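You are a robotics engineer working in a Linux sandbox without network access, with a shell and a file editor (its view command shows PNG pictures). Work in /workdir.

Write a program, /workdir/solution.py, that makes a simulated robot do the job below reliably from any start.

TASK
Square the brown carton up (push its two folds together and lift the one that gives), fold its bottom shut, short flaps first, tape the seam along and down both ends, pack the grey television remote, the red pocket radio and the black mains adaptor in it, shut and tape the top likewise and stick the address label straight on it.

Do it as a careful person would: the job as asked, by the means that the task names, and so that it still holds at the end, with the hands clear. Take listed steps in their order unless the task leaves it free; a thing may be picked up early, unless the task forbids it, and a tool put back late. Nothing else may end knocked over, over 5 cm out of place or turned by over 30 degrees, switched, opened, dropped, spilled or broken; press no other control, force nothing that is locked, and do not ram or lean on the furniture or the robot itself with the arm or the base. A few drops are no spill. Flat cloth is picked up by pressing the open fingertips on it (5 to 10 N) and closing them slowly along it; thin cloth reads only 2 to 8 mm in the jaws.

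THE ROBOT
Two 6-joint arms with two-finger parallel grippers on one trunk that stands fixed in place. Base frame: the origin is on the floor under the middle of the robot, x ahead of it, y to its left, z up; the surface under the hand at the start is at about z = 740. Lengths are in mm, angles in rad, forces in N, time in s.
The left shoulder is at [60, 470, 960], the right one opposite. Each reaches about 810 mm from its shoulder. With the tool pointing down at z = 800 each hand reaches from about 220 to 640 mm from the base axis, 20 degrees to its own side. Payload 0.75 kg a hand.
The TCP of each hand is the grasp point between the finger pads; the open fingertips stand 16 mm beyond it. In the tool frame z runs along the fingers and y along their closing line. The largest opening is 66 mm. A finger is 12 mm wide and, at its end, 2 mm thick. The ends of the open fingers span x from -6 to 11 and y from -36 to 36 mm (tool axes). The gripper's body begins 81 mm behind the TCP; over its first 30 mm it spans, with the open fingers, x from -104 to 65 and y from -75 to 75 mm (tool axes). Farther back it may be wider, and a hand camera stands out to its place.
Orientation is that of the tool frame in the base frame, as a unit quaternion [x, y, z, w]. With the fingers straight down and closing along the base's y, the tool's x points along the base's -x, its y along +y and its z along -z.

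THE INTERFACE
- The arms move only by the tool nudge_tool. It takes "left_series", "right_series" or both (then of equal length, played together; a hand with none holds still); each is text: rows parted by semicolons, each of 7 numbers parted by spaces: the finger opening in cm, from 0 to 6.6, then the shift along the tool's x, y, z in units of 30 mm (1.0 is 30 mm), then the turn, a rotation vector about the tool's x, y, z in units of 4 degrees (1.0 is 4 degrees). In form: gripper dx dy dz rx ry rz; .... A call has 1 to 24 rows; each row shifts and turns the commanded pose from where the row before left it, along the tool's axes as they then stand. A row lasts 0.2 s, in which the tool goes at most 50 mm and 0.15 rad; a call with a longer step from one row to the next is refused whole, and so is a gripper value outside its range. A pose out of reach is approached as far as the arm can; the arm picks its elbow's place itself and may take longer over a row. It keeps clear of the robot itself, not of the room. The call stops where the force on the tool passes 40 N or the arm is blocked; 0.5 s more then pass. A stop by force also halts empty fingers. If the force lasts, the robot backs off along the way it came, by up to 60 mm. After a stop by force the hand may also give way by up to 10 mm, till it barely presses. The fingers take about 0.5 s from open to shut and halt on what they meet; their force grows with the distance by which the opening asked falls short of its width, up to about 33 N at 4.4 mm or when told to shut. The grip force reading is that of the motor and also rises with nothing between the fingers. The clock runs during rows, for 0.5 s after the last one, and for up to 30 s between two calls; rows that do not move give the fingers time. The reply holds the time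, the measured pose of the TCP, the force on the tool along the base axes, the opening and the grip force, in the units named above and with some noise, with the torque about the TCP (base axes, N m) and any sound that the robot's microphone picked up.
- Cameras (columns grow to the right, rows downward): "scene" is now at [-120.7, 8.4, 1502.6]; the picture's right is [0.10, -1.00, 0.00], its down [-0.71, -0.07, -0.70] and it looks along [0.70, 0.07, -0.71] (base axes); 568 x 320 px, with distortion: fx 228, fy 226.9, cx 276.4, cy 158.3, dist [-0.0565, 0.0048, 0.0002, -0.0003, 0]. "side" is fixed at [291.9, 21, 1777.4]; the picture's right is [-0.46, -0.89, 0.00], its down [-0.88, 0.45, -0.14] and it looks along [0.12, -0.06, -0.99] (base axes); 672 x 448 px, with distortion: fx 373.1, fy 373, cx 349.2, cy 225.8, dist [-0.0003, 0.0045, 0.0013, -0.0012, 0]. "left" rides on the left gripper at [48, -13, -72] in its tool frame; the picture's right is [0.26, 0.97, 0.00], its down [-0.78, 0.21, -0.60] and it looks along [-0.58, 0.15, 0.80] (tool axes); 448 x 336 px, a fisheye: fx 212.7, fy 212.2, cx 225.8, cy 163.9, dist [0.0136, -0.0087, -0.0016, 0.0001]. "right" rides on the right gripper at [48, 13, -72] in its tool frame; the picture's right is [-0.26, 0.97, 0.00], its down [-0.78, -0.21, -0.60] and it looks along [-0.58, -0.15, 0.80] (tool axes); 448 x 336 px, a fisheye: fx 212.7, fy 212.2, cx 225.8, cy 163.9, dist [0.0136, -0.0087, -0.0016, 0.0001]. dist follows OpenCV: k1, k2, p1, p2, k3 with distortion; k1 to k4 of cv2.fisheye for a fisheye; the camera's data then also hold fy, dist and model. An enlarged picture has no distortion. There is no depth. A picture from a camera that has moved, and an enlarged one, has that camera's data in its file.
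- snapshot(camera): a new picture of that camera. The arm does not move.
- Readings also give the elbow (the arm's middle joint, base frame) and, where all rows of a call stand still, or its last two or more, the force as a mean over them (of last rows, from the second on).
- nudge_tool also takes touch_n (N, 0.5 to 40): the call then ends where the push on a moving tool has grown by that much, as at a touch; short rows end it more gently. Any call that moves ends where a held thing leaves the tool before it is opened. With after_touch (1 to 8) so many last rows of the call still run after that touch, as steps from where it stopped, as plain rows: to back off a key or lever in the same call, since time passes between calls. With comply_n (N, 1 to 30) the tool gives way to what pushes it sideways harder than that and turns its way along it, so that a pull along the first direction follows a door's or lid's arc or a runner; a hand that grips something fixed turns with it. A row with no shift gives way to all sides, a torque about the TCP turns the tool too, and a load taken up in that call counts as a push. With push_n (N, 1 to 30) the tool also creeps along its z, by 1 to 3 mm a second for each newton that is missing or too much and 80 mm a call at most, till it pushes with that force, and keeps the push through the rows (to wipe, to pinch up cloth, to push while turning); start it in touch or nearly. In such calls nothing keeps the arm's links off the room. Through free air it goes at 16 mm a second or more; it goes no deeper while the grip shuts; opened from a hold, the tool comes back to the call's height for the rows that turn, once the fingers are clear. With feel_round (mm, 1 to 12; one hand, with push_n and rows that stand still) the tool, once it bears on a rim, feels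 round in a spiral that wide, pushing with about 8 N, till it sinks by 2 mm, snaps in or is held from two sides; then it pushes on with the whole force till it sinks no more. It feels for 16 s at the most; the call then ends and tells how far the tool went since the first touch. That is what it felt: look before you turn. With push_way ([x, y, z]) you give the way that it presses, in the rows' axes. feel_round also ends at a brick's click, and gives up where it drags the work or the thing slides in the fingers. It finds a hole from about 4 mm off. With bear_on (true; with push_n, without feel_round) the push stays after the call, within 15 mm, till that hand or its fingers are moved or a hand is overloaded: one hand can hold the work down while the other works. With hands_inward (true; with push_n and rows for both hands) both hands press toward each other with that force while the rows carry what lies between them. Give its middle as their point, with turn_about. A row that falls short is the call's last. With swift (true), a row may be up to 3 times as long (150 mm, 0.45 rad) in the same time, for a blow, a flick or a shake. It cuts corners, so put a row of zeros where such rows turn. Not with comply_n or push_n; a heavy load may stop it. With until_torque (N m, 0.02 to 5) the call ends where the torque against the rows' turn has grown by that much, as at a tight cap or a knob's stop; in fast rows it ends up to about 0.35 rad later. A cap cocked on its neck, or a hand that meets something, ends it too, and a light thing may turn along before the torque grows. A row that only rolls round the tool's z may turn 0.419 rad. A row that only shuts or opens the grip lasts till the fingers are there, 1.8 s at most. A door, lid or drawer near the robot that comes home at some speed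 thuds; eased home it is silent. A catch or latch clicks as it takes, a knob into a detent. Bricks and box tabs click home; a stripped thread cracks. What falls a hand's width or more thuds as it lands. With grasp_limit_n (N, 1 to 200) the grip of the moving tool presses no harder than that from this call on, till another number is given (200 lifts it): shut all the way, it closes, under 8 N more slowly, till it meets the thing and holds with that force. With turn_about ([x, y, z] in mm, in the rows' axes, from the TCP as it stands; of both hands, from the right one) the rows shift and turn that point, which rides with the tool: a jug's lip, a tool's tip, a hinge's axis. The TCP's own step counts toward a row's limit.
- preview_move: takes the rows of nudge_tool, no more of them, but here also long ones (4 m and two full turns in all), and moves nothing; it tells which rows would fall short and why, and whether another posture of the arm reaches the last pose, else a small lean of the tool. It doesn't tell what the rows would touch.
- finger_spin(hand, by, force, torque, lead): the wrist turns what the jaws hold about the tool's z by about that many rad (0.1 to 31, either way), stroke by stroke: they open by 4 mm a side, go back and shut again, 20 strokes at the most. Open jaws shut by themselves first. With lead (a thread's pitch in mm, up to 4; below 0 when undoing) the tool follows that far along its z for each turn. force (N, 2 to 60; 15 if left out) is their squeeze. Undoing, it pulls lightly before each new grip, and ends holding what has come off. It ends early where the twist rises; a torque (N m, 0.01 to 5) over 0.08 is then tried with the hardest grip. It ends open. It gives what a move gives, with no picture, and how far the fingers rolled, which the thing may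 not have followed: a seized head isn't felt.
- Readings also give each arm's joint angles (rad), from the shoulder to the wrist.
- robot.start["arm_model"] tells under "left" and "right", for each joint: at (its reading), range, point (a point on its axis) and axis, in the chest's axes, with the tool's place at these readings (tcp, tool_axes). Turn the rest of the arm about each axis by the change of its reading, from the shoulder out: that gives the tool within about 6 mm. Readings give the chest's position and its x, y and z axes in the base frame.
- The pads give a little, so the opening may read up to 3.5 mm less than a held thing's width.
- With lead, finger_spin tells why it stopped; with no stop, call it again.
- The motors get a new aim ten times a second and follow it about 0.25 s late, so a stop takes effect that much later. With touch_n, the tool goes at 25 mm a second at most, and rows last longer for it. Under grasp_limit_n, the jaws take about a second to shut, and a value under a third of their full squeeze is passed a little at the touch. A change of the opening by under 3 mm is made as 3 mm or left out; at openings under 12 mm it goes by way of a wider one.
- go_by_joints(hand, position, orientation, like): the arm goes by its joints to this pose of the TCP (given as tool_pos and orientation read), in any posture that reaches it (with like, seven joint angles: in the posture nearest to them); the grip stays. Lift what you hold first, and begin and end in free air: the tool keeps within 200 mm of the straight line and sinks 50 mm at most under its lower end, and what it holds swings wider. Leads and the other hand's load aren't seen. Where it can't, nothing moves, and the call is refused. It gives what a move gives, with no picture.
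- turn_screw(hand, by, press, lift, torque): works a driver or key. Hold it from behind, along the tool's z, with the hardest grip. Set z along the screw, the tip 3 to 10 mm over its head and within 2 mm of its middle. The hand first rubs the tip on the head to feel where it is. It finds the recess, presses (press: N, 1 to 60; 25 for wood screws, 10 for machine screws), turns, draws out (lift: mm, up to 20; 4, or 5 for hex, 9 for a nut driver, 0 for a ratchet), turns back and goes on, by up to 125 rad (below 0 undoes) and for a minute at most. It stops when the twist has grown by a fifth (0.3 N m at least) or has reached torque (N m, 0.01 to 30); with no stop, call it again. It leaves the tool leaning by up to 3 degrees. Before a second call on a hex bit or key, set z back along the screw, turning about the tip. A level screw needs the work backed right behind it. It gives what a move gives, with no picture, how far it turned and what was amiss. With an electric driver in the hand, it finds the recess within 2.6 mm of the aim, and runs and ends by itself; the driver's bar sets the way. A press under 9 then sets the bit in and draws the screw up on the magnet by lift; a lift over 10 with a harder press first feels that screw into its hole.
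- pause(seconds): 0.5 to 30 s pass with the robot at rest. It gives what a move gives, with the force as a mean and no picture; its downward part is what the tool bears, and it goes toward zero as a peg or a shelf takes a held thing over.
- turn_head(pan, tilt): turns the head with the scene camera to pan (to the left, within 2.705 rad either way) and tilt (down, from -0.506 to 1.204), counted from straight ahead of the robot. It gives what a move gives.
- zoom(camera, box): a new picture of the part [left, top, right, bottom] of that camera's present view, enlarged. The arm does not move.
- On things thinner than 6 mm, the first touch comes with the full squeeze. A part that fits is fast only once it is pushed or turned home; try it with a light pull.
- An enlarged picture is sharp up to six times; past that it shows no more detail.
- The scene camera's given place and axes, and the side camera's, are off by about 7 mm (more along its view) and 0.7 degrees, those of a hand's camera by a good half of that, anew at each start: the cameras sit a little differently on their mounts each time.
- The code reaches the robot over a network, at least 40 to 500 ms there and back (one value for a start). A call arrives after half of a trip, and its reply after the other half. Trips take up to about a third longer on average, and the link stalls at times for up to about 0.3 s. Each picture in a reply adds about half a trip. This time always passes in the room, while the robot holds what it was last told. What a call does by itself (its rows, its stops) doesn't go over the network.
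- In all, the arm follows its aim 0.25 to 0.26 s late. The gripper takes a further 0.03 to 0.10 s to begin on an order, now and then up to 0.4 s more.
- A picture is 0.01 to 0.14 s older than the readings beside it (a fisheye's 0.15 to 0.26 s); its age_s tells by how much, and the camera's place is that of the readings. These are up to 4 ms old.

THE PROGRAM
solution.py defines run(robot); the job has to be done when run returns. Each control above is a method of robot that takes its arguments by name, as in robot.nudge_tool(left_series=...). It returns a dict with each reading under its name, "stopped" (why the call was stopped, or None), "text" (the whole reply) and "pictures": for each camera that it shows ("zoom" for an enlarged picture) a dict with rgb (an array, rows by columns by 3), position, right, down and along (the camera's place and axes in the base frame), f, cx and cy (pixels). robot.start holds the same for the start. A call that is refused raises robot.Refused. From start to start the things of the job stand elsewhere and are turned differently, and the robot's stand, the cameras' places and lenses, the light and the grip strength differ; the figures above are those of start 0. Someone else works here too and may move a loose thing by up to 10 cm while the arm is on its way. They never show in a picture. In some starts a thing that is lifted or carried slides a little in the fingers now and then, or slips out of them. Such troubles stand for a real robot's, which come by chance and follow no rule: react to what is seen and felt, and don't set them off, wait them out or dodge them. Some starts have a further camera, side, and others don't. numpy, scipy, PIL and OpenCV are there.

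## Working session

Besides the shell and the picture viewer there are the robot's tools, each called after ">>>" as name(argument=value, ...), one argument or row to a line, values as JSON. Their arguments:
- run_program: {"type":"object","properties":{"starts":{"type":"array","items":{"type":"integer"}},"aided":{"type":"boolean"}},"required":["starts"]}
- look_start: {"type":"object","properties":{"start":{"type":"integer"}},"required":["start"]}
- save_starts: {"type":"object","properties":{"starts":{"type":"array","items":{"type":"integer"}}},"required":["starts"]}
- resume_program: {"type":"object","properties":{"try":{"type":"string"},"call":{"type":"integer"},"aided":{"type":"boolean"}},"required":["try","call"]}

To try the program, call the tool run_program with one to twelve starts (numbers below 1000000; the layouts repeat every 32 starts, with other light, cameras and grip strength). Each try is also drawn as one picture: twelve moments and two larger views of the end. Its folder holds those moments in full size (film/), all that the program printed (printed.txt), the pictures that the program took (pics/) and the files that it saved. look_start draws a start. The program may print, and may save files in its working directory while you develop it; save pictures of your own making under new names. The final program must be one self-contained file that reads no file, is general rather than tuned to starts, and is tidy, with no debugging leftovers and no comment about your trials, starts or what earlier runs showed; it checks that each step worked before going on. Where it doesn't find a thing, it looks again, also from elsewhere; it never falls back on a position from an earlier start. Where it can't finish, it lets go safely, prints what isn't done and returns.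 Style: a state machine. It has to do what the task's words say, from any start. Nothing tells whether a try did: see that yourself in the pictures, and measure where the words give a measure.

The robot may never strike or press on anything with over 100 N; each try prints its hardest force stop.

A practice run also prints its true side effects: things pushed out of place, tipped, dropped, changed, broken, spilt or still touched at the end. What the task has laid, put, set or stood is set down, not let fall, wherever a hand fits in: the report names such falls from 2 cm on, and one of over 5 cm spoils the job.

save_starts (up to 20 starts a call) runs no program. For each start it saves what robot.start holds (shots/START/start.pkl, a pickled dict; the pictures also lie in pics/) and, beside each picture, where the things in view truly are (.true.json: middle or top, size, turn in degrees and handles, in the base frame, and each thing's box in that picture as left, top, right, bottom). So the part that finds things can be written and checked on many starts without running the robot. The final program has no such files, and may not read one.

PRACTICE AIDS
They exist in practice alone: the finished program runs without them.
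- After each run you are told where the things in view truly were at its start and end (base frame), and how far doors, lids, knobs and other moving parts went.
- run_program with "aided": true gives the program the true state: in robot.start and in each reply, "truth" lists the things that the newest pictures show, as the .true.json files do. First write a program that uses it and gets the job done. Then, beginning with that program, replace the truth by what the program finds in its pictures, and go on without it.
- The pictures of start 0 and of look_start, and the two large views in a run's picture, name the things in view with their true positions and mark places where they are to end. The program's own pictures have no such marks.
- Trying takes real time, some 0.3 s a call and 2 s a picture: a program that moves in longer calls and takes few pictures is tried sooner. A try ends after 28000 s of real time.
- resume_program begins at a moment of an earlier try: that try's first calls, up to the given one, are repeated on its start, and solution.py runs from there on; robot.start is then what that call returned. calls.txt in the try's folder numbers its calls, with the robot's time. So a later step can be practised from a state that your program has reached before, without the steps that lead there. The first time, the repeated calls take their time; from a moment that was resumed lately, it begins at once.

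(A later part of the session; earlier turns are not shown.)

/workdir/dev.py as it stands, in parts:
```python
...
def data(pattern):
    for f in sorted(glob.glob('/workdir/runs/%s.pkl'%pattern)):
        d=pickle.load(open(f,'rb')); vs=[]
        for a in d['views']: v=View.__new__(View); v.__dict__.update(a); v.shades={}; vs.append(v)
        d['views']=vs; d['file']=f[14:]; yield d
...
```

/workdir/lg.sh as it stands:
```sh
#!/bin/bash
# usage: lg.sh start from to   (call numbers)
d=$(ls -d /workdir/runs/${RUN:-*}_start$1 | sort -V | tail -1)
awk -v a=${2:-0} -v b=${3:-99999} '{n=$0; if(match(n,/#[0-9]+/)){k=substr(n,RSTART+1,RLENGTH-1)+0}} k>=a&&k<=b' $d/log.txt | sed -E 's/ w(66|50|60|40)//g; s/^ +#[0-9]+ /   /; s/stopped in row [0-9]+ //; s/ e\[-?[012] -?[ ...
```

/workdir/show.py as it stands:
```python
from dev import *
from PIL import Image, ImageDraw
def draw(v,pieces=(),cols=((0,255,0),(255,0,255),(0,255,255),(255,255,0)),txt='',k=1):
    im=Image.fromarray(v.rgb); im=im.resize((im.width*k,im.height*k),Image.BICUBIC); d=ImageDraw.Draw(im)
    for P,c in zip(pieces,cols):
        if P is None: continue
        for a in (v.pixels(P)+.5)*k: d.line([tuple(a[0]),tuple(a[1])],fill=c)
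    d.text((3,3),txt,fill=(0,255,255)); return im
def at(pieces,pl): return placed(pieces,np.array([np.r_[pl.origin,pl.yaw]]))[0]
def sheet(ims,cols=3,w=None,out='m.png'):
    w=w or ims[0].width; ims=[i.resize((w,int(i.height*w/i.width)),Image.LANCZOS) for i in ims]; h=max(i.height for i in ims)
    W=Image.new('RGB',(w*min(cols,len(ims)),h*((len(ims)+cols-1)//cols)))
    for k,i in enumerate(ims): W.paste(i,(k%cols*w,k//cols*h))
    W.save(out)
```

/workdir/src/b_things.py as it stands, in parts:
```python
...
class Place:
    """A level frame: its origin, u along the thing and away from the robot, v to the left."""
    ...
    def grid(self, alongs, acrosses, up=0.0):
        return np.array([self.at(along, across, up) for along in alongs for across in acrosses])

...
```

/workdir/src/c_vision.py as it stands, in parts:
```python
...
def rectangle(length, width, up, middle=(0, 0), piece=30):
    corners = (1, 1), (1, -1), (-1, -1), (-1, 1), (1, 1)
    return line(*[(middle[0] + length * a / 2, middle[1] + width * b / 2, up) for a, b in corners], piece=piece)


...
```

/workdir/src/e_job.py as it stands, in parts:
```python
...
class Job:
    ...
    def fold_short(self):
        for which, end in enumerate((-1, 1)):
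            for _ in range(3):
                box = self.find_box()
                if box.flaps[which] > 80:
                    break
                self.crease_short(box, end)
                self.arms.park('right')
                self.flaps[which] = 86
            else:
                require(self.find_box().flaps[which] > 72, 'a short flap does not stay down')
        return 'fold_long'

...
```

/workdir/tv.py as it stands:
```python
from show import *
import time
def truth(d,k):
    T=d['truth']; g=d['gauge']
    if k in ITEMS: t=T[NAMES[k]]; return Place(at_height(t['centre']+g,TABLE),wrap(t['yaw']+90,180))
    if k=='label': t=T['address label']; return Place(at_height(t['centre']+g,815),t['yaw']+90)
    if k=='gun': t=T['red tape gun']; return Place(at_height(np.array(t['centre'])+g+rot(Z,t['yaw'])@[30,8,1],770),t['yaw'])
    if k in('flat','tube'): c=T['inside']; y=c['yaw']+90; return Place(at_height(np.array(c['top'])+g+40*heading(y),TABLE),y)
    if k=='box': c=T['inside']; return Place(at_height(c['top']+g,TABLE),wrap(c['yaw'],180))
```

>>> run_program(
  starts=[33,38,39,48,51,53,55,59],
  aided=true,
)

```text
start 33: the program ran to its end; ended at 464 s after 253 calls; force stops 0; side effects: none; picture: runs/067_start33/film.png
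truly, at the start (base frame, mm): brown carton middle [477.0, -202.0, 742.0], turned -92.0 degrees; grey television remote middle [407.0, 142.0, 750.0], turned 93.0 degrees; brown carton inside top [437.0, -200.0, 818.0], turned -92.0 degrees; red pocket radio middle [424.0, 43.0, 754.0], turned -76.0 degrees; black mains adaptor middle [537.0, 67.0, 755.0], turned -88.0 degrees; address label middle [653.0, -79.0, 815.0], turned -97.0 degrees; brown carton back wall middle [472.0, -351.0, 751.0], turned to 178.0 degrees (shut 90.0, open 0.0); brown carton back bottom flap middle [389.0, -349.0, 751.0], turned to 0.0 degrees (shut 90.0, open 0.0); brown carton back top flap middle [556.0, -354.0, 751.0], turned to 0.0 degrees (shut 90.0, open 0.0); brown carton right bottom flap middle [391.0, -384.0, 744.0], turned to -0.0 degrees (shut 90.0, open 0.0); brown carton front bottom flap middle [393.0, -199.0, 742.0], turned to 0.0 degrees (shut 90.0, open 0.0); brown carton left wall middle [478.0, -166.0, 748.0], turned to 2.0 degrees (shut 90.0, open 0.0); brown carton front top flap middle [561.0, -204.0, 742.0], turned to 0.0 degrees (shut 90.0, open 0.0); brown carton left bottom flap middle [398.0, -164.0, 748.0], turned to 0.0 degrees (shut 90.0, open 0.0); brown carton left top flap middle [558.0, -169.0, 748.0], turned to 0.0 degrees (shut 90.0, open 0.0); red tape gun middle [442.0, -540.0, 769.0], turned 15.0 degrees
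truly, at the end (base frame, mm): brown carton middle [391.0, -91.0, 861.0], turned 173.0 degrees; grey television remote middle [406.0, 143.0, 750.0], turned 93.0 degrees; brown carton inside top [381.0, -167.0, 901.0], turned 173.0 degrees; red pocket radio middle [423.0, 45.0, 754.0], turned -77.0 degrees; black mains adaptor middle [537.0, 67.0, 755.0], turned -88.0 degrees; address label middle [653.0, -79.0, 815.0], turned -97.0 degrees; red tape gun middle [445.0, -536.0, 769.0], turned 14.0 degrees; brown carton back wall middle [378.0, -244.0, 861.0], turned to 87.6 degrees (shut 90.0, open 0.0); brown carton back bottom flap middle [383.0, -206.0, 907.0], turned to 90.2 degrees (shut 90.0, open 0.0); brown carton back top flap middle [378.0, -245.0, 778.0], turned to -1.2 degrees (shut 90.0, open 0.0); brown carton left bottom flap middle [457.0, -178.0, 903.0], turned to 90.0 degrees (shut 90.0, open 0.0); brown carton right bottom flap middle [312.0, -157.0, 903.0], turned to 90.0 degrees (shut 90.0, open 0.0); brown carton right wall middle [273.0, -154.0, 861.0], turned to 92.4 degrees (shut 90.0, open 0.0); brown carton front bottom flap middle [386.0, -129.0, 907.0], turned to 90.3 degrees (shut 90.0, open 0.0); brown carton left wall middle [495.0, -182.0, 861.0], turned to 92.4 degrees (shut 90.0, open 0.0)
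truly, parts that move: brown carton back wall turns from 90 (shut) to 0 (open) degrees: 178 at the start, 45 to 178 on the way, 87.6 at the end; brown carton back bottom flap turns from 90 (shut) to 0 (open) degrees: 0 at the start, -7.4 to 90.3 on the way, 90.2 at the end; brown carton back top flap turns from 90 (shut) to 0 (open) degrees: 0 at the start, -1.9 to 1.4 on the way, -1.2 at the end; brown carton right bottom flap turns from 90 (shut) to 0 (open) degrees: -0 at the start, -0 to 146 on the way, 90 at the end; brown carton front bottom flap turns from 90 (shut) to 0 (open) degrees: 0 at the start, 0 to 90.3 on the way, 90.3 at the end; brown carton left wall turns from 90 (shut) to 0 (open) degrees: 2 at the start, 2 to 135 on the way, 92.4 at the end; brown carton front top flap turns from 90 (shut) to 0 (open) degrees: 0 at the start, 0 to 3 on the way, 1.4 at the end; brown carton left bottom flap turns from 90 (shut) to 0 (open) degrees: 0 at the start, 0 to 145.3 on the way, 90 at the end

start 38: the program ran to its end; ended at 956 s after 544 calls; force stops 1, the hardest at 40 N; side effects: none; picture: runs/067_start38/film.png
truly, at the start (base frame, mm): grey television remote middle [426.0, 89.0, 750.0], turned 80.0 degrees; brown carton inside top [483.0, -220.0, 818.0], turned -89.0 degrees; red pocket radio middle [387.0, -11.0, 754.0], turned -62.0 degrees; black mains adaptor middle [614.0, 48.0, 755.0], turned -89.0 degrees; address label middle [680.0, -143.0, 815.0], turned -76.0 degrees; brown carton back bottom flap middle [442.0, -371.0, 751.0], turned to 0.0 degrees (shut 90.0, open 0.0); brown carton front bottom flap middle [439.0, -221.0, 742.0], turned to 0.0 degrees (shut 90.0, open 0.0); brown carton back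 wall middle [526.0, -369.0, 751.0], turned to 178.0 degrees (shut 90.0, open 0.0); brown carton left bottom flap middle [442.0, -186.0, 748.0], turned to 0.0 degrees (shut 90.0, open 0.0); brown carton right bottom flap middle [447.0, -406.0, 744.0], turned to -0.0 degrees (shut 90.0, open 0.0); brown carton left wall middle [522.0, -184.0, 748.0], turned to 2.0 degrees (shut 90.0, open 0.0); brown carton right wall middle [527.0, -405.0, 744.0], turned to 2.0 degrees (shut 90.0, open 0.0); brown carton back top flap middle [610.0, -368.0, 751.0], turned to 0.0 degrees (shut 90.0, open 0.0); brown carton front top flap middle [606.0, -218.0, 742.0], turned to 0.0 degrees (shut 90.0, open 0.0); brown carton left top flap middle [602.0, -183.0, 748.0], turned to 0.0 degrees (shut 90.0, open 0.0); red tape gun middle [504.0, -575.0, 769.0], turned 9.0 degrees
truly, at the end (base frame, mm): brown carton middle [405.0, -117.0, 787.0], turned -3.0 degrees; grey television remote middle [411.0, -154.0, 757.0], turned 86.0 degrees; brown carton inside top [401.0, -194.0, 748.0], turned -3.0 degrees; red pocket radio middle [412.0, -198.0, 789.0], turned 173.0 degrees; black mains adaptor middle [396.0, -215.0, 760.0], turned -98.0 degrees; address label middle [402.0, -168.0, 835.0], turned -94.0 degrees; red tape gun middle [512.0, -561.0, 769.0], turned 9.0 degrees; brown carton back top flap middle [398.0, -233.0, 833.0], turned to 90.1 degrees (shut 90.0, open 0.0); brown carton back wall middle [395.0, -271.0, 787.0], turned to 89.7 degrees (shut 90.0, open 0.0); brown carton left top flap middle [327.0, -190.0, 829.0], turned to 89.9 degrees (shut 90.0, open 0.0); brown carton right top flap middle [474.0, -198.0, 829.0], turned to 89.9 degrees (shut 90.0, open 0.0)
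truly, parts that move: brown carton back bottom flap turns from 90 (shut) to 0 (open) degrees: 0 at the start, -7.5 to 90.3 on the way, 89.9 at the end; brown carton front bottom flap turns from 90 (shut) to 0 (open) degrees: 0 at the start, 0 to 90.3 on the way, 90 at the end; brown carton back wall turns from 90 (shut) to 0 (open) degrees: 178 at the start, 45 to 178 on the way, 89.7 at the end; brown carton left bottom flap turns from 90 (shut) to 0 (open) degrees: 0 at the start, -0.3 to 141.6 on the way, 89.7 at the end; brown carton right bottom flap turns from 90 (shut) to 0 (open) degrees: -0 at the start, -0 to 138.7 on the way, 89.7 at the end; brown carton left wall turns from 90 (shut) to 0 (open) degrees: 2 at the start, 2 to 135 on the way, 90.3 at the end; brown carton right wall turns from 90 (shut) to 0 (open) degrees: 2 at the start, 2 to 135 on the way, 90.3 at the end; brown carton back top flap turns from 90 (shut) to 0 (open) degrees: 0 at the start, -53.8 to 90.3 on the way, 90.1 at the end

start 39: the program ran to its end; ended at 327 s after 168 calls; force stops 2, the hardest at 41 N; side effects: none; picture: runs/067_start39/film.png
truly, at the start (base frame, mm): brown carton middle [433.0, -87.0, 742.0], turned -79.0 degrees; grey television remote middle [381.0, 180.0, 750.0], turned 84.0 degrees; brown carton inside top [394.0, -94.0, 818.0], turned -79.0 degrees; red pocket radio middle [326.0, 81.0, 754.0], turned -87.0 degrees; black mains adaptor middle [565.0, 110.0, 755.0], turned -96.0 degrees; address label middle [613.0, -33.0, 815.0], turned -100.0 degrees; brown carton back bottom flap middle [378.0, -250.0, 751.0], turned to 0.0 degrees (shut 90.0, open 0.0); brown carton right bottom flap middle [389.0, -283.0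, 744.0], turned to -0.0 degrees (shut 90.0, open 0.0); brown carton back wall middle [461.0, -234.0, 751.0], turned to 178.0 degrees (shut 90.0, open 0.0); brown carton front bottom flap middle [351.0, -102.0, 742.0], turned to 0.0 degrees (shut 90.0, open 0.0); brown carton left bottom flap middle [348.0, -67.0, 748.0], turned to 0.0 degrees (shut 90.0, open 0.0); brown carton left wall middle [427.0, -52.0, 748.0], turned to 2.0 degrees (shut 90.0, open 0.0); brown carton back top flap middle [543.0, -219.0, 751.0], turned to 0.0 degrees (shut 90.0, open 0.0); brown carton front top flap middle [516.0, -71.0, 742.0], turned to 0.0 degrees (shut 90.0, open 0.0); red tape gun middle [452.0, -412.0, 769.0], turned 11.0 degrees; brown carton left top flap middle [505.0, -38.0, 748.0], turned to 0.0 degrees (shut 90.0, open 0.0)
truly, at the end (base frame, mm): brown carton middle [328.0, -98.0, 861.0], turned 173.0 degrees; grey television remote middle [381.0, 180.0, 750.0], turned 84.0 degrees; brown carton inside top [318.0, -174.0, 901.0], turned 173.0 degrees; red pocket radio middle [323.0, 87.0, 754.0], turned -85.0 degrees; black mains adaptor middle [565.0, 110.0, 755.0], turned -96.0 degrees; address label middle [613.0, -33.0, 815.0], turned -100.0 degrees; brown carton back bottom flap middle [301.0, -250.0, 945.0], turned to -0.8 degrees (shut 90.0, open 0.0); brown carton back wall middle [302.0, -250.0, 861.0], turned to 92.6 degrees (shut 90.0, open 0.0); red tape gun middle [461.0, -416.0, 769.0], turned 7.0 degrees; brown carton left bottom flap middle [412.0, -186.0, 939.0], turned to 21.5 degrees (shut 90.0, open 0.0); mug middle [120.0, -810.0, 847.0], turned 110.0 degrees; brown carton back top flap middle [302.0, -250.0, 778.0], turned to -0.2 degrees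 (shut 90.0, open 0.0); brown carton right bottom flap middle [241.0, -166.0, 907.0], turned to 84.1 degrees (shut 90.0, open 0.0); brown carton left wall middle [426.0, -189.0, 861.0], turned to 87.4 degrees (shut 90.0, open 0.0)
truly, parts that move: brown carton back bottom flap turns from 90 (shut) to 0 (open) degrees: 0 at the start, -7.7 to 0 on the way, -0.8 at the end; brown carton right bottom flap turns from 90 (shut) to 0 (open) degrees: -0 at the start, -0 to 139.5 on the way, 84.1 at the end; brown carton back wall turns from 90 (shut) to 0 (open) degrees: 178 at the start, 45 to 178 on the way, 92.6 at the end; brown carton front bottom flap turns from 90 (shut) to 0 (open) degrees: 0 at the start, 0 to 0.2 on the way, 0.1 at the end; brown carton left bottom flap turns from 90 (shut) to 0 (open) degrees: 0 at the start, 0 to 48.5 on the way, 21.5 at the end; brown carton left wall turns from 90 (shut) to 0 (open) degrees: 2 at the start, 2 to 135 on the way, 87.4 at the end; brown carton back top flap turns from 90 (shut) to 0 (open) degrees: 0 at the start, -1.8 to 1.6 on the way, -0.2 at the end; brown carton front top flap turns from 90 (shut) to 0 (open) degrees: 0 at the start, -0.1 to 1.4 on the way, 0.8 at the end

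start 48: the program ran to its end; ended at 156 s after 117 calls; force stops 0; side effects: none; picture: runs/067_start48/film.png
truly, at the start (base frame, mm): brown carton middle [426.0, -137.0, 742.0], turned -87.0 degrees; grey television remote middle [366.0, 145.0, 750.0], turned 77.0 degrees; brown carton inside top [387.0, -139.0, 818.0], turned -87.0 degrees; red pocket radio middle [422.0, 37.0, 754.0], turned 66.0 degrees; black mains adaptor middle [557.0, 111.0, 755.0], turned -58.0 degrees; address label middle [640.0, -77.0, 815.0], turned -88.0 degrees; brown carton back wall middle [435.0, -286.0, 751.0], turned to 178.0 degrees (shut 90.0, open 0.0); brown carton back bottom flap middle [352.0, -292.0, 751.0], turned to 0.0 degrees (shut 90.0, open 0.0); brown carton back top flap middle [519.0, -281.0, 751.0], turned to 0.0 degrees (shut 90.0, open 0.0); brown carton front bottom flap middle [343.0, -142.0, 742.0], turned to 0.0 degrees (shut 90.0, open 0.0); brown carton left wall middle [424.0, -102.0, 748.0], turned to 2.0 degrees (shut 90.0, open 0.0); brown carton left bottom flap middle [344.0, -107.0, 748.0], turned to 0.0 degrees (shut 90.0, open 0.0); brown carton front top flap middle [510.0, -132.0, 742.0], turned to 0.0 degrees (shut 90.0, open 0.0); brown carton left top flap middle [504.0, -97.0, 748.0], turned to 0.0 degrees (shut 90.0, open 0.0); red tape gun middle [456.0, -469.0, 769.0], turned 17.0 degrees; label feeder middle [666.0, -77.0, 777.0], turned -88.0 degrees
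truly, at the end (base frame, mm): brown carton middle [374.0, -139.0, 742.0], turned -96.0 degrees; grey television remote middle [366.0, 145.0, 750.0], turned 77.0 degrees; brown carton inside top [335.0, -134.0, 818.0], turned -96.0 degrees; red pocket radio middle [422.0, 37.0, 754.0], turned 66.0 degrees; black mains adaptor middle [557.0, 111.0, 755.0], turned -58.0 degrees; address label middle [640.0, -77.0, 815.0], turned -88.0 degrees; red tape gun middle [455.0, -477.0, 769.0], turned 18.0 degrees; brown carton right wall middle [353.0, -323.0, 744.0], turned to 2.0 degrees (shut 90.0, open 0.0); brown carton right bottom flap middle [274.0, -314.0, 744.0], turned to 0.0 degrees (shut 90.0, open 0.0); brown carton back wall middle [357.0, -288.0, 751.0], turned to 178.0 degrees (shut 90.0, open 0.0); brown carton back bottom flap middle [274.0, -278.0, 751.0], turned to 0.0 degrees (shut 90.0, open 0.0); brown carton back top flap middle [440.0, -297.0, 751.0], turned to -0.0 degrees (shut 90.0, open 0.0)
truly, parts that move: brown carton back wall turns from 90 (shut) to 0 (open) degrees: 178 at the start, 178 to 178 on the way, 178 at the end; brown carton back bottom flap turns from 90 (shut) to 0 (open) degrees: 0 at the start, 0 to 0 on the way, 0 at the end; brown carton back top flap turns from 90 (shut) to 0 (open) degrees: 0 at the start, 0 to 0.1 on the way, -0 at the end; brown carton front bottom flap turns from 90 (shut) to 0 (open) degrees: 0 at the start, 0 to 0.1 on the way, 0.1 at the end; brown carton left wall turns from 90 (shut) to 0 (open) degrees: 2 at the start, 2 to 2 on the way, 2 at the end; brown carton left bottom flap turns from 90 (shut) to 0 (open) degrees: 0 at the start, 0 to 0 on the way, 0 at the end; brown carton front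 top flap turns from 90 (shut) to 0 (open) degrees: 0 at the start, 0 to 0.1 on the way, 0.1 at the end; brown carton left top flap turns from 90 (shut) to 0 (open) degrees: 0 at the start, 0 to 0 on the way, 0 at the end

start 51: the program ran to its end; ended at 602 s after 366 calls; force stops 1, the hardest at 40 N; side effects: none; picture: runs/067_start51/film.png
truly, at the start (base frame, mm): brown carton middle [412.0, -85.0, 742.0], turned -105.0 degrees; grey television remote middle [370.0, 162.0, 750.0], turned -86.0 degrees; brown carton inside top [374.0, -75.0, 818.0], turned -105.0 degrees; red pocket radio middle [338.0, 87.0, 754.0], turned -89.0 degrees; black mains adaptor middle [530.0, 140.0, 755.0], turned -77.0 degrees; address label middle [596.0, -45.0, 815.0], turned -81.0 degrees; brown carton front bottom flap middle [331.0, -64.0, 742.0], turned to 0.0 degrees (shut 90.0, open 0.0); brown carton left bottom flap middle [344.0, -31.0, 748.0], turned to 0.0 degrees (shut 90.0, open 0.0); brown carton back bottom flap middle [293.0, -209.0, 751.0], turned to 0.0 degrees (shut 90.0, open 0.0); brown carton left wall middle [421.0, -51.0, 748.0], turned to 2.0 degrees (shut 90.0, open 0.0); brown carton back wall middle [374.0, -230.0, 751.0], turned to 178.0 degrees (shut 90.0, open 0.0); brown carton left top flap middle [498.0, -71.0, 748.0], turned to 0.0 degrees (shut 90.0, open 0.0); brown carton front top flap middle [493.0, -106.0, 742.0], turned to 0.0 degrees (shut 90.0, open 0.0); brown carton back top flap middle [456.0, -251.0, 751.0], turned to 0.0 degrees (shut 90.0, open 0.0); red t-shirt middle [691.0, 139.0, 772.0], its own corners (two of the hem, then the upper outer ends) [[687.0, 218.0, 741.0], [695.0, 146.0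, 741.0], [593.0, 90.0, 741.0], [768.0, 194.0, 741.0]], the middle of its top edge [669.0, 55.0, 745.0], 20% lying open; label feeder middle [622.0, -41.0, 777.0], turned -81.0 degrees
truly, at the end (base frame, mm): brown carton middle [311.0, -91.0, 861.0], turned 174.0 degrees; grey television remote middle [370.0, 162.0, 750.0], turned -86.0 degrees; brown carton inside top [303.0, -167.0, 901.0], turned 174.0 degrees; red pocket radio middle [339.0, 90.0, 754.0], turned -87.0 degrees; black mains adaptor middle [530.0, 140.0, 755.0], turned -77.0 degrees; address label middle [596.0, -45.0, 815.0], turned -81.0 degrees; red tape gun middle [421.0, -442.0, 769.0], turned 12.0 degrees; brown carton back wall middle [295.0, -244.0, 861.0], turned to 90.0 degrees (shut 90.0, open 0.0); brown carton back bottom flap middle [299.0, -206.0, 907.0], turned to 90.1 degrees (shut 90.0, open 0.0); brown carton left bottom flap middle [377.0, -175.0, 903.0], turned to 89.9 degrees (shut 90.0, open 0.0); brown carton back top flap middle [295.0, -243.0, 778.0], turned to 1.3 degrees (shut 90.0, open 0.0); brown carton left wall middle [414.0, -179.0, 861.0], turned to 90.0 degrees (shut 90.0, open 0.0); brown carton right bottom flap middle [230.0, -159.0, 903.0], turned to 89.9 degrees (shut 90.0, open 0.0); mug middle [70.0, -810.0, 847.0], turned 110.0 degrees; brown carton front bottom flap middle [307.0, -129.0, 907.0], turned to 90.2 degrees (shut 90.0, open 0.0)
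truly, parts that move: brown carton front bottom flap turns from 90 (shut) to 0 (open) degrees: 0 at the start, 0 to 90.4 on the way, 90.2 at the end; brown carton left bottom flap turns from 90 (shut) to 0 (open) degrees: 0 at the start, 0 to 144.6 on the way, 89.9 at the end; brown carton back bottom flap turns from 90 (shut) to 0 (open) degrees: 0 at the start, -6.3 to 90.4 on the way, 90.1 at the end; brown carton left wall turns from 90 (shut) to 0 (open) degrees: 2 at the start, 2 to 134.1 on the way, 90 at the end; brown carton back wall turns from 90 (shut) to 0 (open) degrees: 178 at the start, 45.9 to 178 on the way, 90 at the end; brown carton left top flap turns from 90 (shut) to 0 (open) degrees: 0 at the start, 0 to 0 on the way, -0 at the end; brown carton front top flap turns from 90 (shut) to 0 (open) degrees: 0 at the start, -0.2 to 3.2 on the way, 0.2 at the end; brown carton back top flap turns from 90 (shut) to 0 (open) degrees: 0 at the start, -1.8 to 1.3 on the way, 1.3 at the end

start 53: the program ran to its end; ended at 370 s after 222 calls; force stops 2, the hardest at 40 N; side effects: none; picture: runs/067_start53/film.png
truly, at the start (base frame, mm): brown carton middle [426.0, -281.0, 742.0], turned -83.0 degrees; grey television remote middle [371.0, 7.0, 750.0], turned -94.0 degrees; brown carton inside top [387.0, -285.0, 818.0], turned -83.0 degrees; red pocket radio middle [337.0, -72.0, 754.0], turned -85.0 degrees; black mains adaptor middle [515.0, -49.0, 755.0], turned -111.0 degrees; address label middle [640.0, -193.0, 815.0], turned -90.0 degrees; brown carton back wall middle [444.0, -429.0, 751.0], turned to 178.0 degrees (shut 90.0, open 0.0); brown carton back bottom flap middle [360.0, -439.0, 751.0], turned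 to 0.0 degrees (shut 90.0, open 0.0); brown carton right bottom flap middle [368.0, -474.0, 744.0], turned to -0.0 degrees (shut 90.0, open 0.0); brown carton front bottom flap middle [343.0, -290.0, 742.0], turned to 0.0 degrees (shut 90.0, open 0.0); brown carton back top flap middle [527.0, -420.0, 751.0], turned to 0.0 degrees (shut 90.0, open 0.0); brown carton left wall middle [422.0, -246.0, 748.0], turned to 2.0 degrees (shut 90.0, open 0.0); brown carton left bottom flap middle [343.0, -255.0, 748.0], turned to 0.0 degrees (shut 90.0, open 0.0); brown carton front top flap middle [510.0, -271.0, 742.0], turned to 0.0 degrees (shut 90.0, open 0.0); brown carton left top flap middle [502.0, -236.0, 748.0], turned to 0.0 degrees (shut 90.0, open 0.0); red tape gun middle [451.0, -602.0, 769.0], turned 4.0 degrees
truly, at the end (base frame, mm): brown carton middle [409.0, -136.0, 861.0], turned -179.0 degrees; grey television remote middle [371.0, 27.0, 750.0], turned -93.0 degrees; brown carton inside top [411.0, -213.0, 901.0], turned -179.0 degrees; red pocket radio middle [340.0, -21.0, 754.0], turned -93.0 degrees; black mains adaptor middle [521.0, -34.0, 755.0], turned -110.0 degrees; address label middle [640.0, -193.0, 815.0], turned -90.0 degrees; brown carton back bottom flap middle [409.0, -290.0, 945.0], turned to -1.0 degrees (shut 90.0, open 0.0); brown carton back wall middle [409.0, -290.0, 861.0], turned to 91.8 degrees (shut 90.0, open 0.0); red tape gun middle [454.0, -596.0, 769.0], turned 4.0 degrees; brown carton right bottom flap middle [335.0, -216.0, 906.0], turned to 85.5 degrees (shut 90.0, open 0.0); brown carton right wall middle [297.0, -216.0, 861.0], turned to 88.2 degrees (shut 90.0, open 0.0); brown carton back top flap middle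 [409.0, -290.0, 778.0], turned to -0.4 degrees (shut 90.0, open 0.0); brown carton left bottom flap middle [507.0, -210.0, 939.0], turned to 21.1 degrees (shut 90.0, open 0.0); brown carton front bottom flap middle [409.0, -137.0, 945.0], turned to 1.3 degrees (shut 90.0, open 0.0); brown carton left wall middle [521.0, -210.0, 861.0], turned to 88.2 degrees (shut 90.0, open 0.0); brown carton right top flap middle [297.0, -215.0, 782.0], turned to 0.0 degrees (shut 90.0, open 0.0)
truly, parts that move: brown carton back wall turns from 90 (shut) to 0 (open) degrees: 178 at the start, 45 to 178 on the way, 91.8 at the end; brown carton back bottom flap turns from 90 (shut) to 0 (open) degrees: 0 at the start, -6.7 to 3.6 on the way, -1 at the end; brown carton right bottom flap turns from 90 (shut) to 0 (open) degrees: -0 at the start, -0 to 146.9 on the way, 85.5 at the end; brown carton front bottom flap turns from 90 (shut) to 0 (open) degrees: 0 at the start, 0 to 2.2 on the way, 1.3 at the end; brown carton back top flap turns from 90 (shut) to 0 (open) degrees: 0 at the start, -2.3 to 1.5 on the way, -0.4 at the end; brown carton left wall turns from 90 (shut) to 0 (open) degrees: 2 at the start, 2 to 135 on the way, 88.2 at the end; brown carton left bottom flap turns from 90 (shut) to 0 (open) degrees: 0 at the start, -0.3 to 48.6 on the way, 21.1 at the end; brown carton front top flap turns from 90 (shut) to 0 (open) degrees: 0 at the start, 0 to 5.1 on the way, 1 at the end

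start 55: the program ran to its end; ended at 450 s after 253 calls; force stops 0; side effects: none; picture: runs/067_start55/film.png
truly, at the start (base frame, mm): brown carton middle [425.0, -230.0, 742.0], turned -90.0 degrees; grey television remote middle [390.0, 25.0, 750.0], turned -90.0 degrees; brown carton inside top [385.0, -230.0, 818.0], turned -90.0 degrees; red pocket radio middle [359.0, -78.0, 754.0], turned -80.0 degrees; black mains adaptor middle [545.0, -20.0, 755.0], turned -90.0 degrees; address label middle [629.0, -200.0, 815.0], turned -90.0 degrees; brown carton back bottom flap middle [341.0, -380.0, 751.0], turned to 0.0 degrees (shut 90.0, open 0.0); brown carton back wall middle [425.0, -380.0, 751.0], turned to 178.0 degrees (shut 90.0, open 0.0); brown carton right bottom flap middle [345.0, -415.0, 744.0], turned to -0.0 degrees (shut 90.0, open 0.0); brown carton front bottom flap middle [341.0, -230.0, 742.0], turned to 0.0 degrees (shut 90.0, open 0.0); brown carton back top flap middle [509.0, -380.0, 751.0], turned to 0.0 degrees (shut 90.0, open 0.0); brown carton left bottom flap middle [345.0, -195.0, 748.0], turned to 0.0 degrees (shut 90.0, open 0.0); brown carton left wall middle [425.0, -195.0, 748.0], turned to 2.0 degrees (shut 90.0, open 0.0); brown carton front top flap middle [509.0, -230.0, 742.0], turned to 0.0 degrees (shut 90.0, open 0.0); brown carton left top flap middle [505.0, -195.0, 748.0], turned to 0.0 degrees (shut 90.0, open 0.0); red tape gun middle [455.0, -610.0, 769.0], turned 10.0 degrees
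truly, at the end (base frame, mm): brown carton middle [394.0, -137.0, 861.0], turned 172.0 degrees; grey television remote middle [389.0, 29.0, 750.0], turned -91.0 degrees; brown carton inside top [382.0, -213.0, 901.0], turned 172.0 degrees; red pocket radio middle [358.0, -75.0, 754.0], turned -81.0 degrees; black mains adaptor middle [545.0, -20.0, 755.0], turned -90.0 degrees; address label middle [629.0, -200.0, 815.0], turned -90.0 degrees; brown carton back wall middle [366.0, -289.0, 861.0], turned to 92.0 degrees (shut 90.0, open 0.0); brown carton back bottom flap middle [372.0, -251.0, 907.0], turned to 90.2 degrees (shut 90.0, open 0.0); red tape gun middle [468.0, -605.0, 769.0], turned 10.0 degrees; brown carton right bottom flap middle [307.0, -203.0, 903.0], turned to 90.0 degrees (shut 90.0, open 0.0); brown carton left bottom flap middle [453.0, -223.0, 903.0], turned to 90.0 degrees (shut 90.0, open 0.0); brown carton back top flap middle [366.0, -289.0, 778.0], turned to -0.2 degrees (shut 90.0, open 0.0); brown carton front bottom flap middle [388.0, -175.0, 907.0], turned to 90.3 degrees (shut 90.0, open 0.0); brown carton right wall middle [269.0, -197.0, 861.0], turned to 88.0 degrees (shut 90.0, open 0.0); brown carton left wall middle [490.0, -230.0, 861.0], turned to 88.0 degrees (shut 90.0, open 0.0); brown carton right top flap middle [269.0, -196.0, 782.0], turned to 0.0 degrees (shut 90.0, open 0.0)
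truly, parts that move: brown carton back bottom flap turns from 90 (shut) to 0 (open) degrees: 0 at the start, -6.8 to 90.4 on the way, 90.2 at the end; brown carton back wall turns from 90 (shut) to 0 (open) degrees: 178 at the start, 45 to 178 on the way, 92 at the end; brown carton right bottom flap turns from 90 (shut) to 0 (open) degrees: -0 at the start, -0 to 146.5 on the way, 90 at the end; brown carton front bottom flap turns from 90 (shut) to 0 (open) degrees: 0 at the start, 0 to 90.3 on the way, 90.3 at the end; brown carton back top flap turns from 90 (shut) to 0 (open) degrees: 0 at the start, -2.1 to 1 on the way, -0.2 at the end; brown carton left bottom flap turns from 90 (shut) to 0 (open) degrees: 0 at the start, -0.8 to 150.2 on the way, 90 at the end; brown carton left wall turns from 90 (shut) to 0 (open) degrees: 2 at the start, 2 to 135 on the way, 88 at the end; brown carton front top flap turns from 90 (shut) to 0 (open) degrees: 0 at the start, 0 to 3.6 on the way, 1.6 at the end

start 59: the program ran to its end; ended at 688 s after 388 calls; force stops 2, the hardest at 49 N; side effects: none; picture: runs/067_start59/film.png
truly, at the start (base frame, mm): brown carton middle [425.0, -130.0, 742.0], turned -90.0 degrees; grey television remote middle [361.0, 150.0, 750.0], turned 105.0 degrees; brown carton inside top [385.0, -130.0, 818.0], turned -90.0 degrees; red pocket radio middle [366.0, 32.0, 754.0], turned 83.0 degrees; black mains adaptor middle [527.0, 80.0, 755.0], turned -95.0 degrees; address label middle [618.0, -95.0, 815.0], turned -90.0 degrees; brown carton front bottom flap middle [341.0, -130.0, 742.0], turned to 0.0 degrees (shut 90.0, open 0.0); brown carton back bottom flap middle [341.0, -280.0, 751.0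], turned to 0.0 degrees (shut 90.0, open 0.0); brown carton left bottom flap middle [345.0, -95.0, 748.0], turned to 0.0 degrees (shut 90.0, open 0.0); brown carton back wall middle [425.0, -280.0, 751.0], turned to 178.0 degrees (shut 90.0, open 0.0); brown carton left wall middle [425.0, -95.0, 748.0], turned to 2.0 degrees (shut 90.0, open 0.0); brown carton right bottom flap middle [345.0, -315.0, 744.0], turned to -0.0 degrees (shut 90.0, open 0.0); brown carton front top flap middle [509.0, -130.0, 742.0], turned to 0.0 degrees (shut 90.0, open 0.0); brown carton left top flap middle [505.0, -95.0, 748.0], turned to 0.0 degrees (shut 90.0, open 0.0); brown carton back top flap middle [509.0, -280.0, 751.0], turned to 0.0 degrees (shut 90.0, open 0.0); label feeder middle [643.0, -95.0, 777.0], turned -90.0 degrees
truly, at the end (base frame, mm): brown carton middle [311.0, -93.0, 861.0], turned 178.0 degrees; grey television remote middle [361.0, 150.0, 750.0], turned 105.0 degrees; brown carton inside top [308.0, -170.0, 901.0], turned 178.0 degrees; red pocket radio middle [364.0, 36.0, 754.0], turned 85.0 degrees; black mains adaptor middle [527.0, 80.0, 755.0], turned -95.0 degrees; address label middle [618.0, -95.0, 815.0], turned -90.0 degrees; brown carton back bottom flap middle [305.0, -217.0, 931.0], turned to 50.7 degrees (shut 90.0, open 0.0); red tape gun middle [449.0, -455.0, 769.0], turned 10.0 degrees; brown carton back wall middle [304.0, -246.0, 861.0], turned to 90.4 degrees (shut 90.0, open 0.0); brown carton left bottom flap middle [381.0, -172.0, 905.0], turned to 87.2 degrees (shut 90.0, open 0.0); brown carton back top flap middle [304.0, -246.0, 778.0], turned to 1.0 degrees (shut 90.0, open 0.0); brown carton right bottom flap middle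 [234.0, -167.0, 905.0], turned to 87.9 degrees (shut 90.0, open 0.0); brown carton left wall middle [419.0, -174.0, 861.0], turned to 89.6 degrees (shut 90.0, open 0.0); brown carton front bottom flap middle [310.0, -120.0, 934.0], turned to 45.4 degrees (shut 90.0, open 0.0); brown carton right wall middle [195.0, -165.0, 861.0], turned to 89.6 degrees (shut 90.0, open 0.0)
truly, parts that move: brown carton front bottom flap turns from 90 (shut) to 0 (open) degrees: 0 at the start, 0 to 90.4 on the way, 45.4 at the end; brown carton back bottom flap turns from 90 (shut) to 0 (open) degrees: 0 at the start, -5.3 to 90.4 on the way, 50.7 at the end; brown carton left bottom flap turns from 90 (shut) to 0 (open) degrees: 0 at the start, 0 to 144.3 on the way, 87.2 at the end; brown carton back wall turns from 90 (shut) to 0 (open) degrees: 178 at the start, 45 to 178 on the way, 90.4 at the end; brown carton left wall turns from 90 (shut) to 0 (open) degrees: 2 at the start, 2 to 135 on the way, 89.6 at the end; brown carton right bottom flap turns from 90 (shut) to 0 (open) degrees: -0 at the start, -0.5 to 146.6 on the way, 87.9 at the end; brown carton front top flap turns from 90 (shut) to 0 (open) degrees: 0 at the start, -0.4 to 3.1 on the way, 0.2 at the end; brown carton left top flap turns from 90 (shut) to 0 (open) degrees: 0 at the start, 0 to 0 on the way, -0 at the end
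```

```bash
cd /workdir; cat > ev.sh <<'E'
#!/bin/bash
# usage: ev.sh run  -> the troubles of each start
for d in /workdir/runs/$1_start*; do echo "${d##*_} $(grep -E '>>|STOP|Error|too many|WATCH' $d/log.txt | sed -E 's/^ +//; s/stopped in row [0-9]+ //; s/the force on the tool passed its limit.*/force/; s/: the held.*/ left/; s/np.float64//g; s/ >>//' | cut -c1-${W:-80} | tr '\n' '|') END $(grep '^==' $d/log.txt | tail -1 | cut -c4-)"; done
E
chmod +x ev.sh; ./ev.sh 067
```

```text
start33 #97 STOP (right hand) left|#98 STOP (right hand) left|#98 fold_short: the arm was (right hand) left|#217 covered [(0.69), (0.81), (0.26)]|#224 fold_long: the open carton is not to be seen|#233 fold_long: the open carton is not to be seen|#242 fold_long: the open carton is not to be seen|#251 fold_long: the open carton is not to be seen|#253 Not done: bottom shut and taped, things packed, top shut and taped, label s|too many setbacks| END fold_long call 244 t 450
start38 #117 STOP (right hand) left|#202 covered [(0.84), (1.0), (0.9)]|#287 stowed remote [ 6. 38.  0.] 0 0.8|#325 stowed adaptor [  4. -26.   0.] 0 0.82|#345 stowed radio [ -0. -11.  30.] -89 0.76|#380 STOP (right hand) left|#418 STOP (right hand) left|#432 STOP (left hand): force|#502 covered [(0.86), (1.0), (0.82)]| END done call 544 t 956
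start39 #58 STOP (right hand): force|#59 STOP (right hand): force|#59 square: the arm was (right hand): force|#157 fold_short: the open carton is not to be seen|#166 fold_short: the open carton is not to be seen|too many setbacks| END fold_short call 159 t 312
start48 #115 arrange: the flat carton does not go where there is room|too many setbacks| END arrange call 110 t 150
start51 #60 STOP (right hand): force|#208 covered [(0.74), (0.0), (0.56)]|#257 tape: the roller is not on the lid|#280 covered [(0.55), (0.0), (0.44)]|#330 tape: the roller is not on the lid|#357 covered [(0.15), (0.0), (0.0)]|#364 fold_long: the open carton is not to be seen|too many setbacks| END fold_long call 357 t 588
start53 #98 STOP (right hand) left|#130 STOP (left hand): force|#131 STOP (right hand): force|#131 fold_long: the arm was (right hand): force|#174 tape: the right hand does not reach [ 626.  -94. 1194.]|#195 covered [(0.03), (0.0), (0.0)]|#202 fold_long: the open carton is not to be seen|#211 fold_long: the open carton is not to be seen|#220 fold_long: the open carton is not to be seen|#222 Not done: bottom shut and taped, things packed, top shut and taped, label s|too many setbacks| END fold_long call 213 t 357
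start55 #98 STOP (right hand) left|#217 covered [(0.02), (0.0), (0.0)]|#224 fold_long: the open carton is not to be seen|#233 fold_long: the open carton is not to be seen|#242 fold_long: the open carton is not to be seen|#251 fold_long: the open carton is not to be seen|#253 Not done: bottom shut and taped, things packed, top shut and taped, label s| END done call 253 t 450
start59 #110 STOP (right hand) left|#131 STOP (right hand) left|#223 covered [(0.0), (0.0), (0.51)]|#307 covered [(0.0), (0.0), (0.5)]|#331 STOP (right hand) left|#331 take_gun: the arm was (right hand) left|#337 STOP (right hand): force|#338 STOP (right hand): force|#338 letting go: the arm was (right hand): force|#366 tape: the roller is not on the lid|#388 covered [(0.02), (0.0), (0.25)]|too many setbacks| END check_tape call 377 t 669
```

```bash
cd /workdir && for s in 33 55; do grep 'see ' runs/067_start$s/log.txt | grep -E 'carton' | cut -c3-90 | head -12 | tr '\n' '|'; echo; done; python3 - <<'E'
from tv import *
ims=[]
for s in (33,55,51):
    d=next(data('067_start%d/data/*after-check_tape'%s)); b=Place(d['box']['origin'],d['box']['yaw'])
    far=np.concatenate([b.grid([HALF_LONG], (-10, 10), -down)[None] for down in (10, 17, 24)])
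    for v in d['views']: ims.append(draw(v,[at(rectangle(227,157,3),b)[::2],far]))
sheet([i.crop((100,0,468,320)) if i.width>500 else i.crop((40,0,408,320)) for i in ims[::2]+ims[1::2]],3)
E
```

```text
#35 see flat carton (2) [475 -275] y-2 s0.59 err[1 3] -0.0|#51 see flat carton (1) [434 -238] y0 s0.57 err[-2 4] 0.3|#69 see opened carton (1) [434 -181] y0 s0.67 lean0 err[-3 0] -0.7|#83 see open carton (1) [397 -176] y-10 s0.68 [-5 1 -2 -1] err[-3 1] 0.1|#84 see open carton (1) [397 -175] y-10 s0.70 [-3 1 0 -2] err[-3 2] 0.0|#105 see open carton (1) [391 -173] y-9 s0.69 [18 -0 -1 -1] err[-5 2] -0.1|#123 see open carton (1) [386 -170] y-8 s0.69 [87 2 -2 -2] err[-3 3] -0.9|#124 see open carton (1) [384 -171] y-8 s0.71 [85 -0 -2 -1] err[-5 2] -0.7|#142 see open carton (1) [382 -175] y-9 s0.72 [86 85 -2 -1] err[-5 2] -0.2|#143 see open carton (1) [382 -174] y-9 s0.71 [85 86 -1 -2] err[-5 3] 0.0|#158 see shut carton (2) [386 -172] y-8 s0.41 err[4 1] -0.7|#212 see shut carton (2) [385 -167] y-8 s0.40 err[4 0] -0.7|
#35 see flat carton (2) [432 -304] y0 s0.61 err[2 4] 0.0|#51 see flat carton (1) [391 -347] y9 s0.62 err[-0 0] 1.6|#69 see opened carton (1) [384 -291] y7 s0.68 lean0 err[-3 -2] 0.2|#84 see open carton (1) [380 -222] y-10 s0.67 [-7 5 -3 0] err[0 -0] 0.0|#85 see open carton (1) [380 -222] y-10 s0.67 [-4 5 -0 -1] err[-0 -0] 0.1|#105 see open carton (1) [373 -219] y-8 s0.65 [88 0 -1 -1] err[-6 2] -0.1|#106 see open carton (1) [377 -220] y-9 s0.63 [92 5 -2 0] err[-2 1] -0.7|#124 see open carton (1) [386 -222] y-10 s0.69 [92 90 0 0] err[-0 -1] 0.1|#125 see open carton (1) [386 -219] y-9 s0.68 [91 89 3 -1] err[0 2] 0.6|#144 see shut carton (6) [384 -215] y-9 s0.36 err[-3 0] 0.2|#212 see shut carton (7) [444 -144] y-31 s0.44 err[57 70] -22.9|#224 see open carton (4)|
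```

View /workdir/m.png

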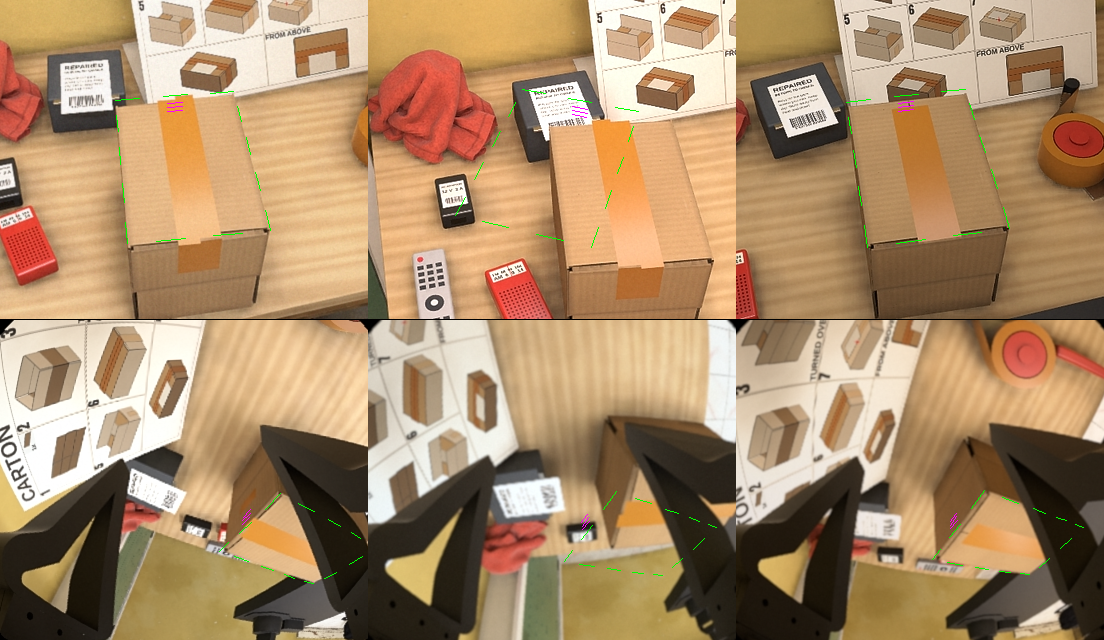

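```bash
cd /workdir && for s in 39 51 59 53; do echo $s $(grep 'see open carton' runs/067_start$s/log.txt | head -7| sed -E 's/ +#([0-9]+) see open carton \(.\)/\1/; s/ s0.*//' ); done; W=120 ./lg.sh 39 56 59 | sed -E 's/ e\[[^]]*\]//g';  W=110 ./lg.sh 39 95 112 | sed -E 's/ e\[[^]]*\]//g; s/crease_short//' ; grep -E 'see flat|slide' runs/067_start48/log.txt | sed -E 's/ \|\|.*//; s/ e\[[^]]*\]//g' | cut -c1-80 | head -15
```

```text
39 113 [369 -179] y-10 114 [370 -178] y-10 132 [367 -179] y-8 133 [368 -181] y-9 157 166
51 86 [357 -178] y-10 87 [356 -178] y-10 105 [354 -174] y-8 106 [355 -174] y-8 124 [362 -177] y-6 125 [361 -175] y-6 215 [421 -66] y-8
59 96 [360 -172] y-9 97 [361 -171] y-9 117 [355 -167] y-5 118 [355 -168] y-5 138 [352 -174] y-4 139 [354 -174] y-5 224 [351 -170] y-3
53 84 [379 -215] y-12 85 [381 -216] y-11 105 [380 -215] y-10 106 [379 -215] y-11 124 [339 -203] y-12 125 [332 -199] y-11 146 [437 -61] y-10
#56 square:161 |L[400 42 801] F[-10 11 3] |R[472 -336 801] F[-11 -3 4] w21 || in[376 -90 818] y-78 t0 sq2
   STOP (right hand): the force on the tool passed its limit at 41 N (the reading
   STOP (right hand): the force on the tool passed its limit at 40 N (the reading
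   >> square: the arm was (right hand): the force on the tool passed its limit at 40 N (the readings are from after the 
#96 square:174 |R[386 -217 895] F[7 7 10] w20 || in[324 -130 819] y-79 t0 sq90
#97 square:175 |R[384 -231 986] F[2 2 -8] w20 || in[324 -130 818] y-79 t0 sq88
#98 square:176 |L[330 402 1053] F[1 -1 -8] |R[327 -540 1056] F[12 -2 4] || in[324 -130 818] y-79 t0
== stand call 98 t 168
   see opened carton (1) [368 -121] y12 s0.70 lean0 err[1 0] 0.9
   see remote (1) [382 181] y-6 s0.84 err[-3 -0] 0.2
   see radio (1) [328 88] y5 s0.87 err[1 -0] 0.2
   see adaptor (1) [567 110] y-7 s0.85 err[-2 -1] -0.8
#103 stand:206 |R[229 -150 1012] F[-1 2 5] || in[324 -130 818] y-79 t0 sq88
#104 stand:207 |R[228 -148 893] F[-2 4 4]
#105 stand:208 |R[295 -137 889] F[-2 -10 6]
#106 stand:209 |R[296 -132 896] F[-2 -7 10] w3 || in[324 -130 818] y-79 t0 sq90 bb-8
#107 stand:210 |R[358 -198 971] F[12 15 2] w2 || in[375 -137 924] y-10 t76 sq87 bb-2
#108 stand:211 |R[355 -227 951] F[13 12 1] w2 || in[372 -161 912] y-10 t83 sq87
#109 stand:212 |R[349 -249 935] F[12 12 0] w2 || in[368 -179 904] y-10 t89 sq87
#110 stand:213 |R[350 -251 935] F[10 7 -0] || in[366 -181 901] y-11 sq87
#111 stand:214 |R[348 -253 1023] F[0 2 -8]
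#112 stand:215 |R[328 -541 1056] F[12 -2 5]
  #35 see flat carton (2) [432 -206] y3 s0.58 err[5 4] 0.2
#44 slide:139 |R[431 -227 831] F[-12 -8 3] w66
#45 slide:140 |R[432 -224 767] F[4 1 4] w66
#46 slide:141 |R[432 -224 751] F[1 3 15] w66
#47 slide:142 |R[432 -224 751] F[7 5 19] w66
#48 slide:143 |R[371 -225 752] F[15 8 6] w66
#49 slide:144 |R[368 -225 840] F[-1 -2 -8] w66
#50 slide:145 |R[330 -538 1054] F[1 1 -9] w66
  #51 see flat carton (1) [372 -206] y-5 s0.56 err[6 3] 0.1
#56 slide:139 |R[371 -227 832] F[2 -0 5] w66
#57 slide:140 |R[370 -225 768] F[1 1 5] w66
#58 slide:141 |R[372 -225 751] F[0 -0 21] w66
#59 slide:142 |R[371 -225 751] F[-2 -2 18] w66
#60 slide:143 |R[371 -225 752] F[11 5 11] w66
#61 slide:144 |R[367 -225 841] F[-2 -1 -8] w66
```

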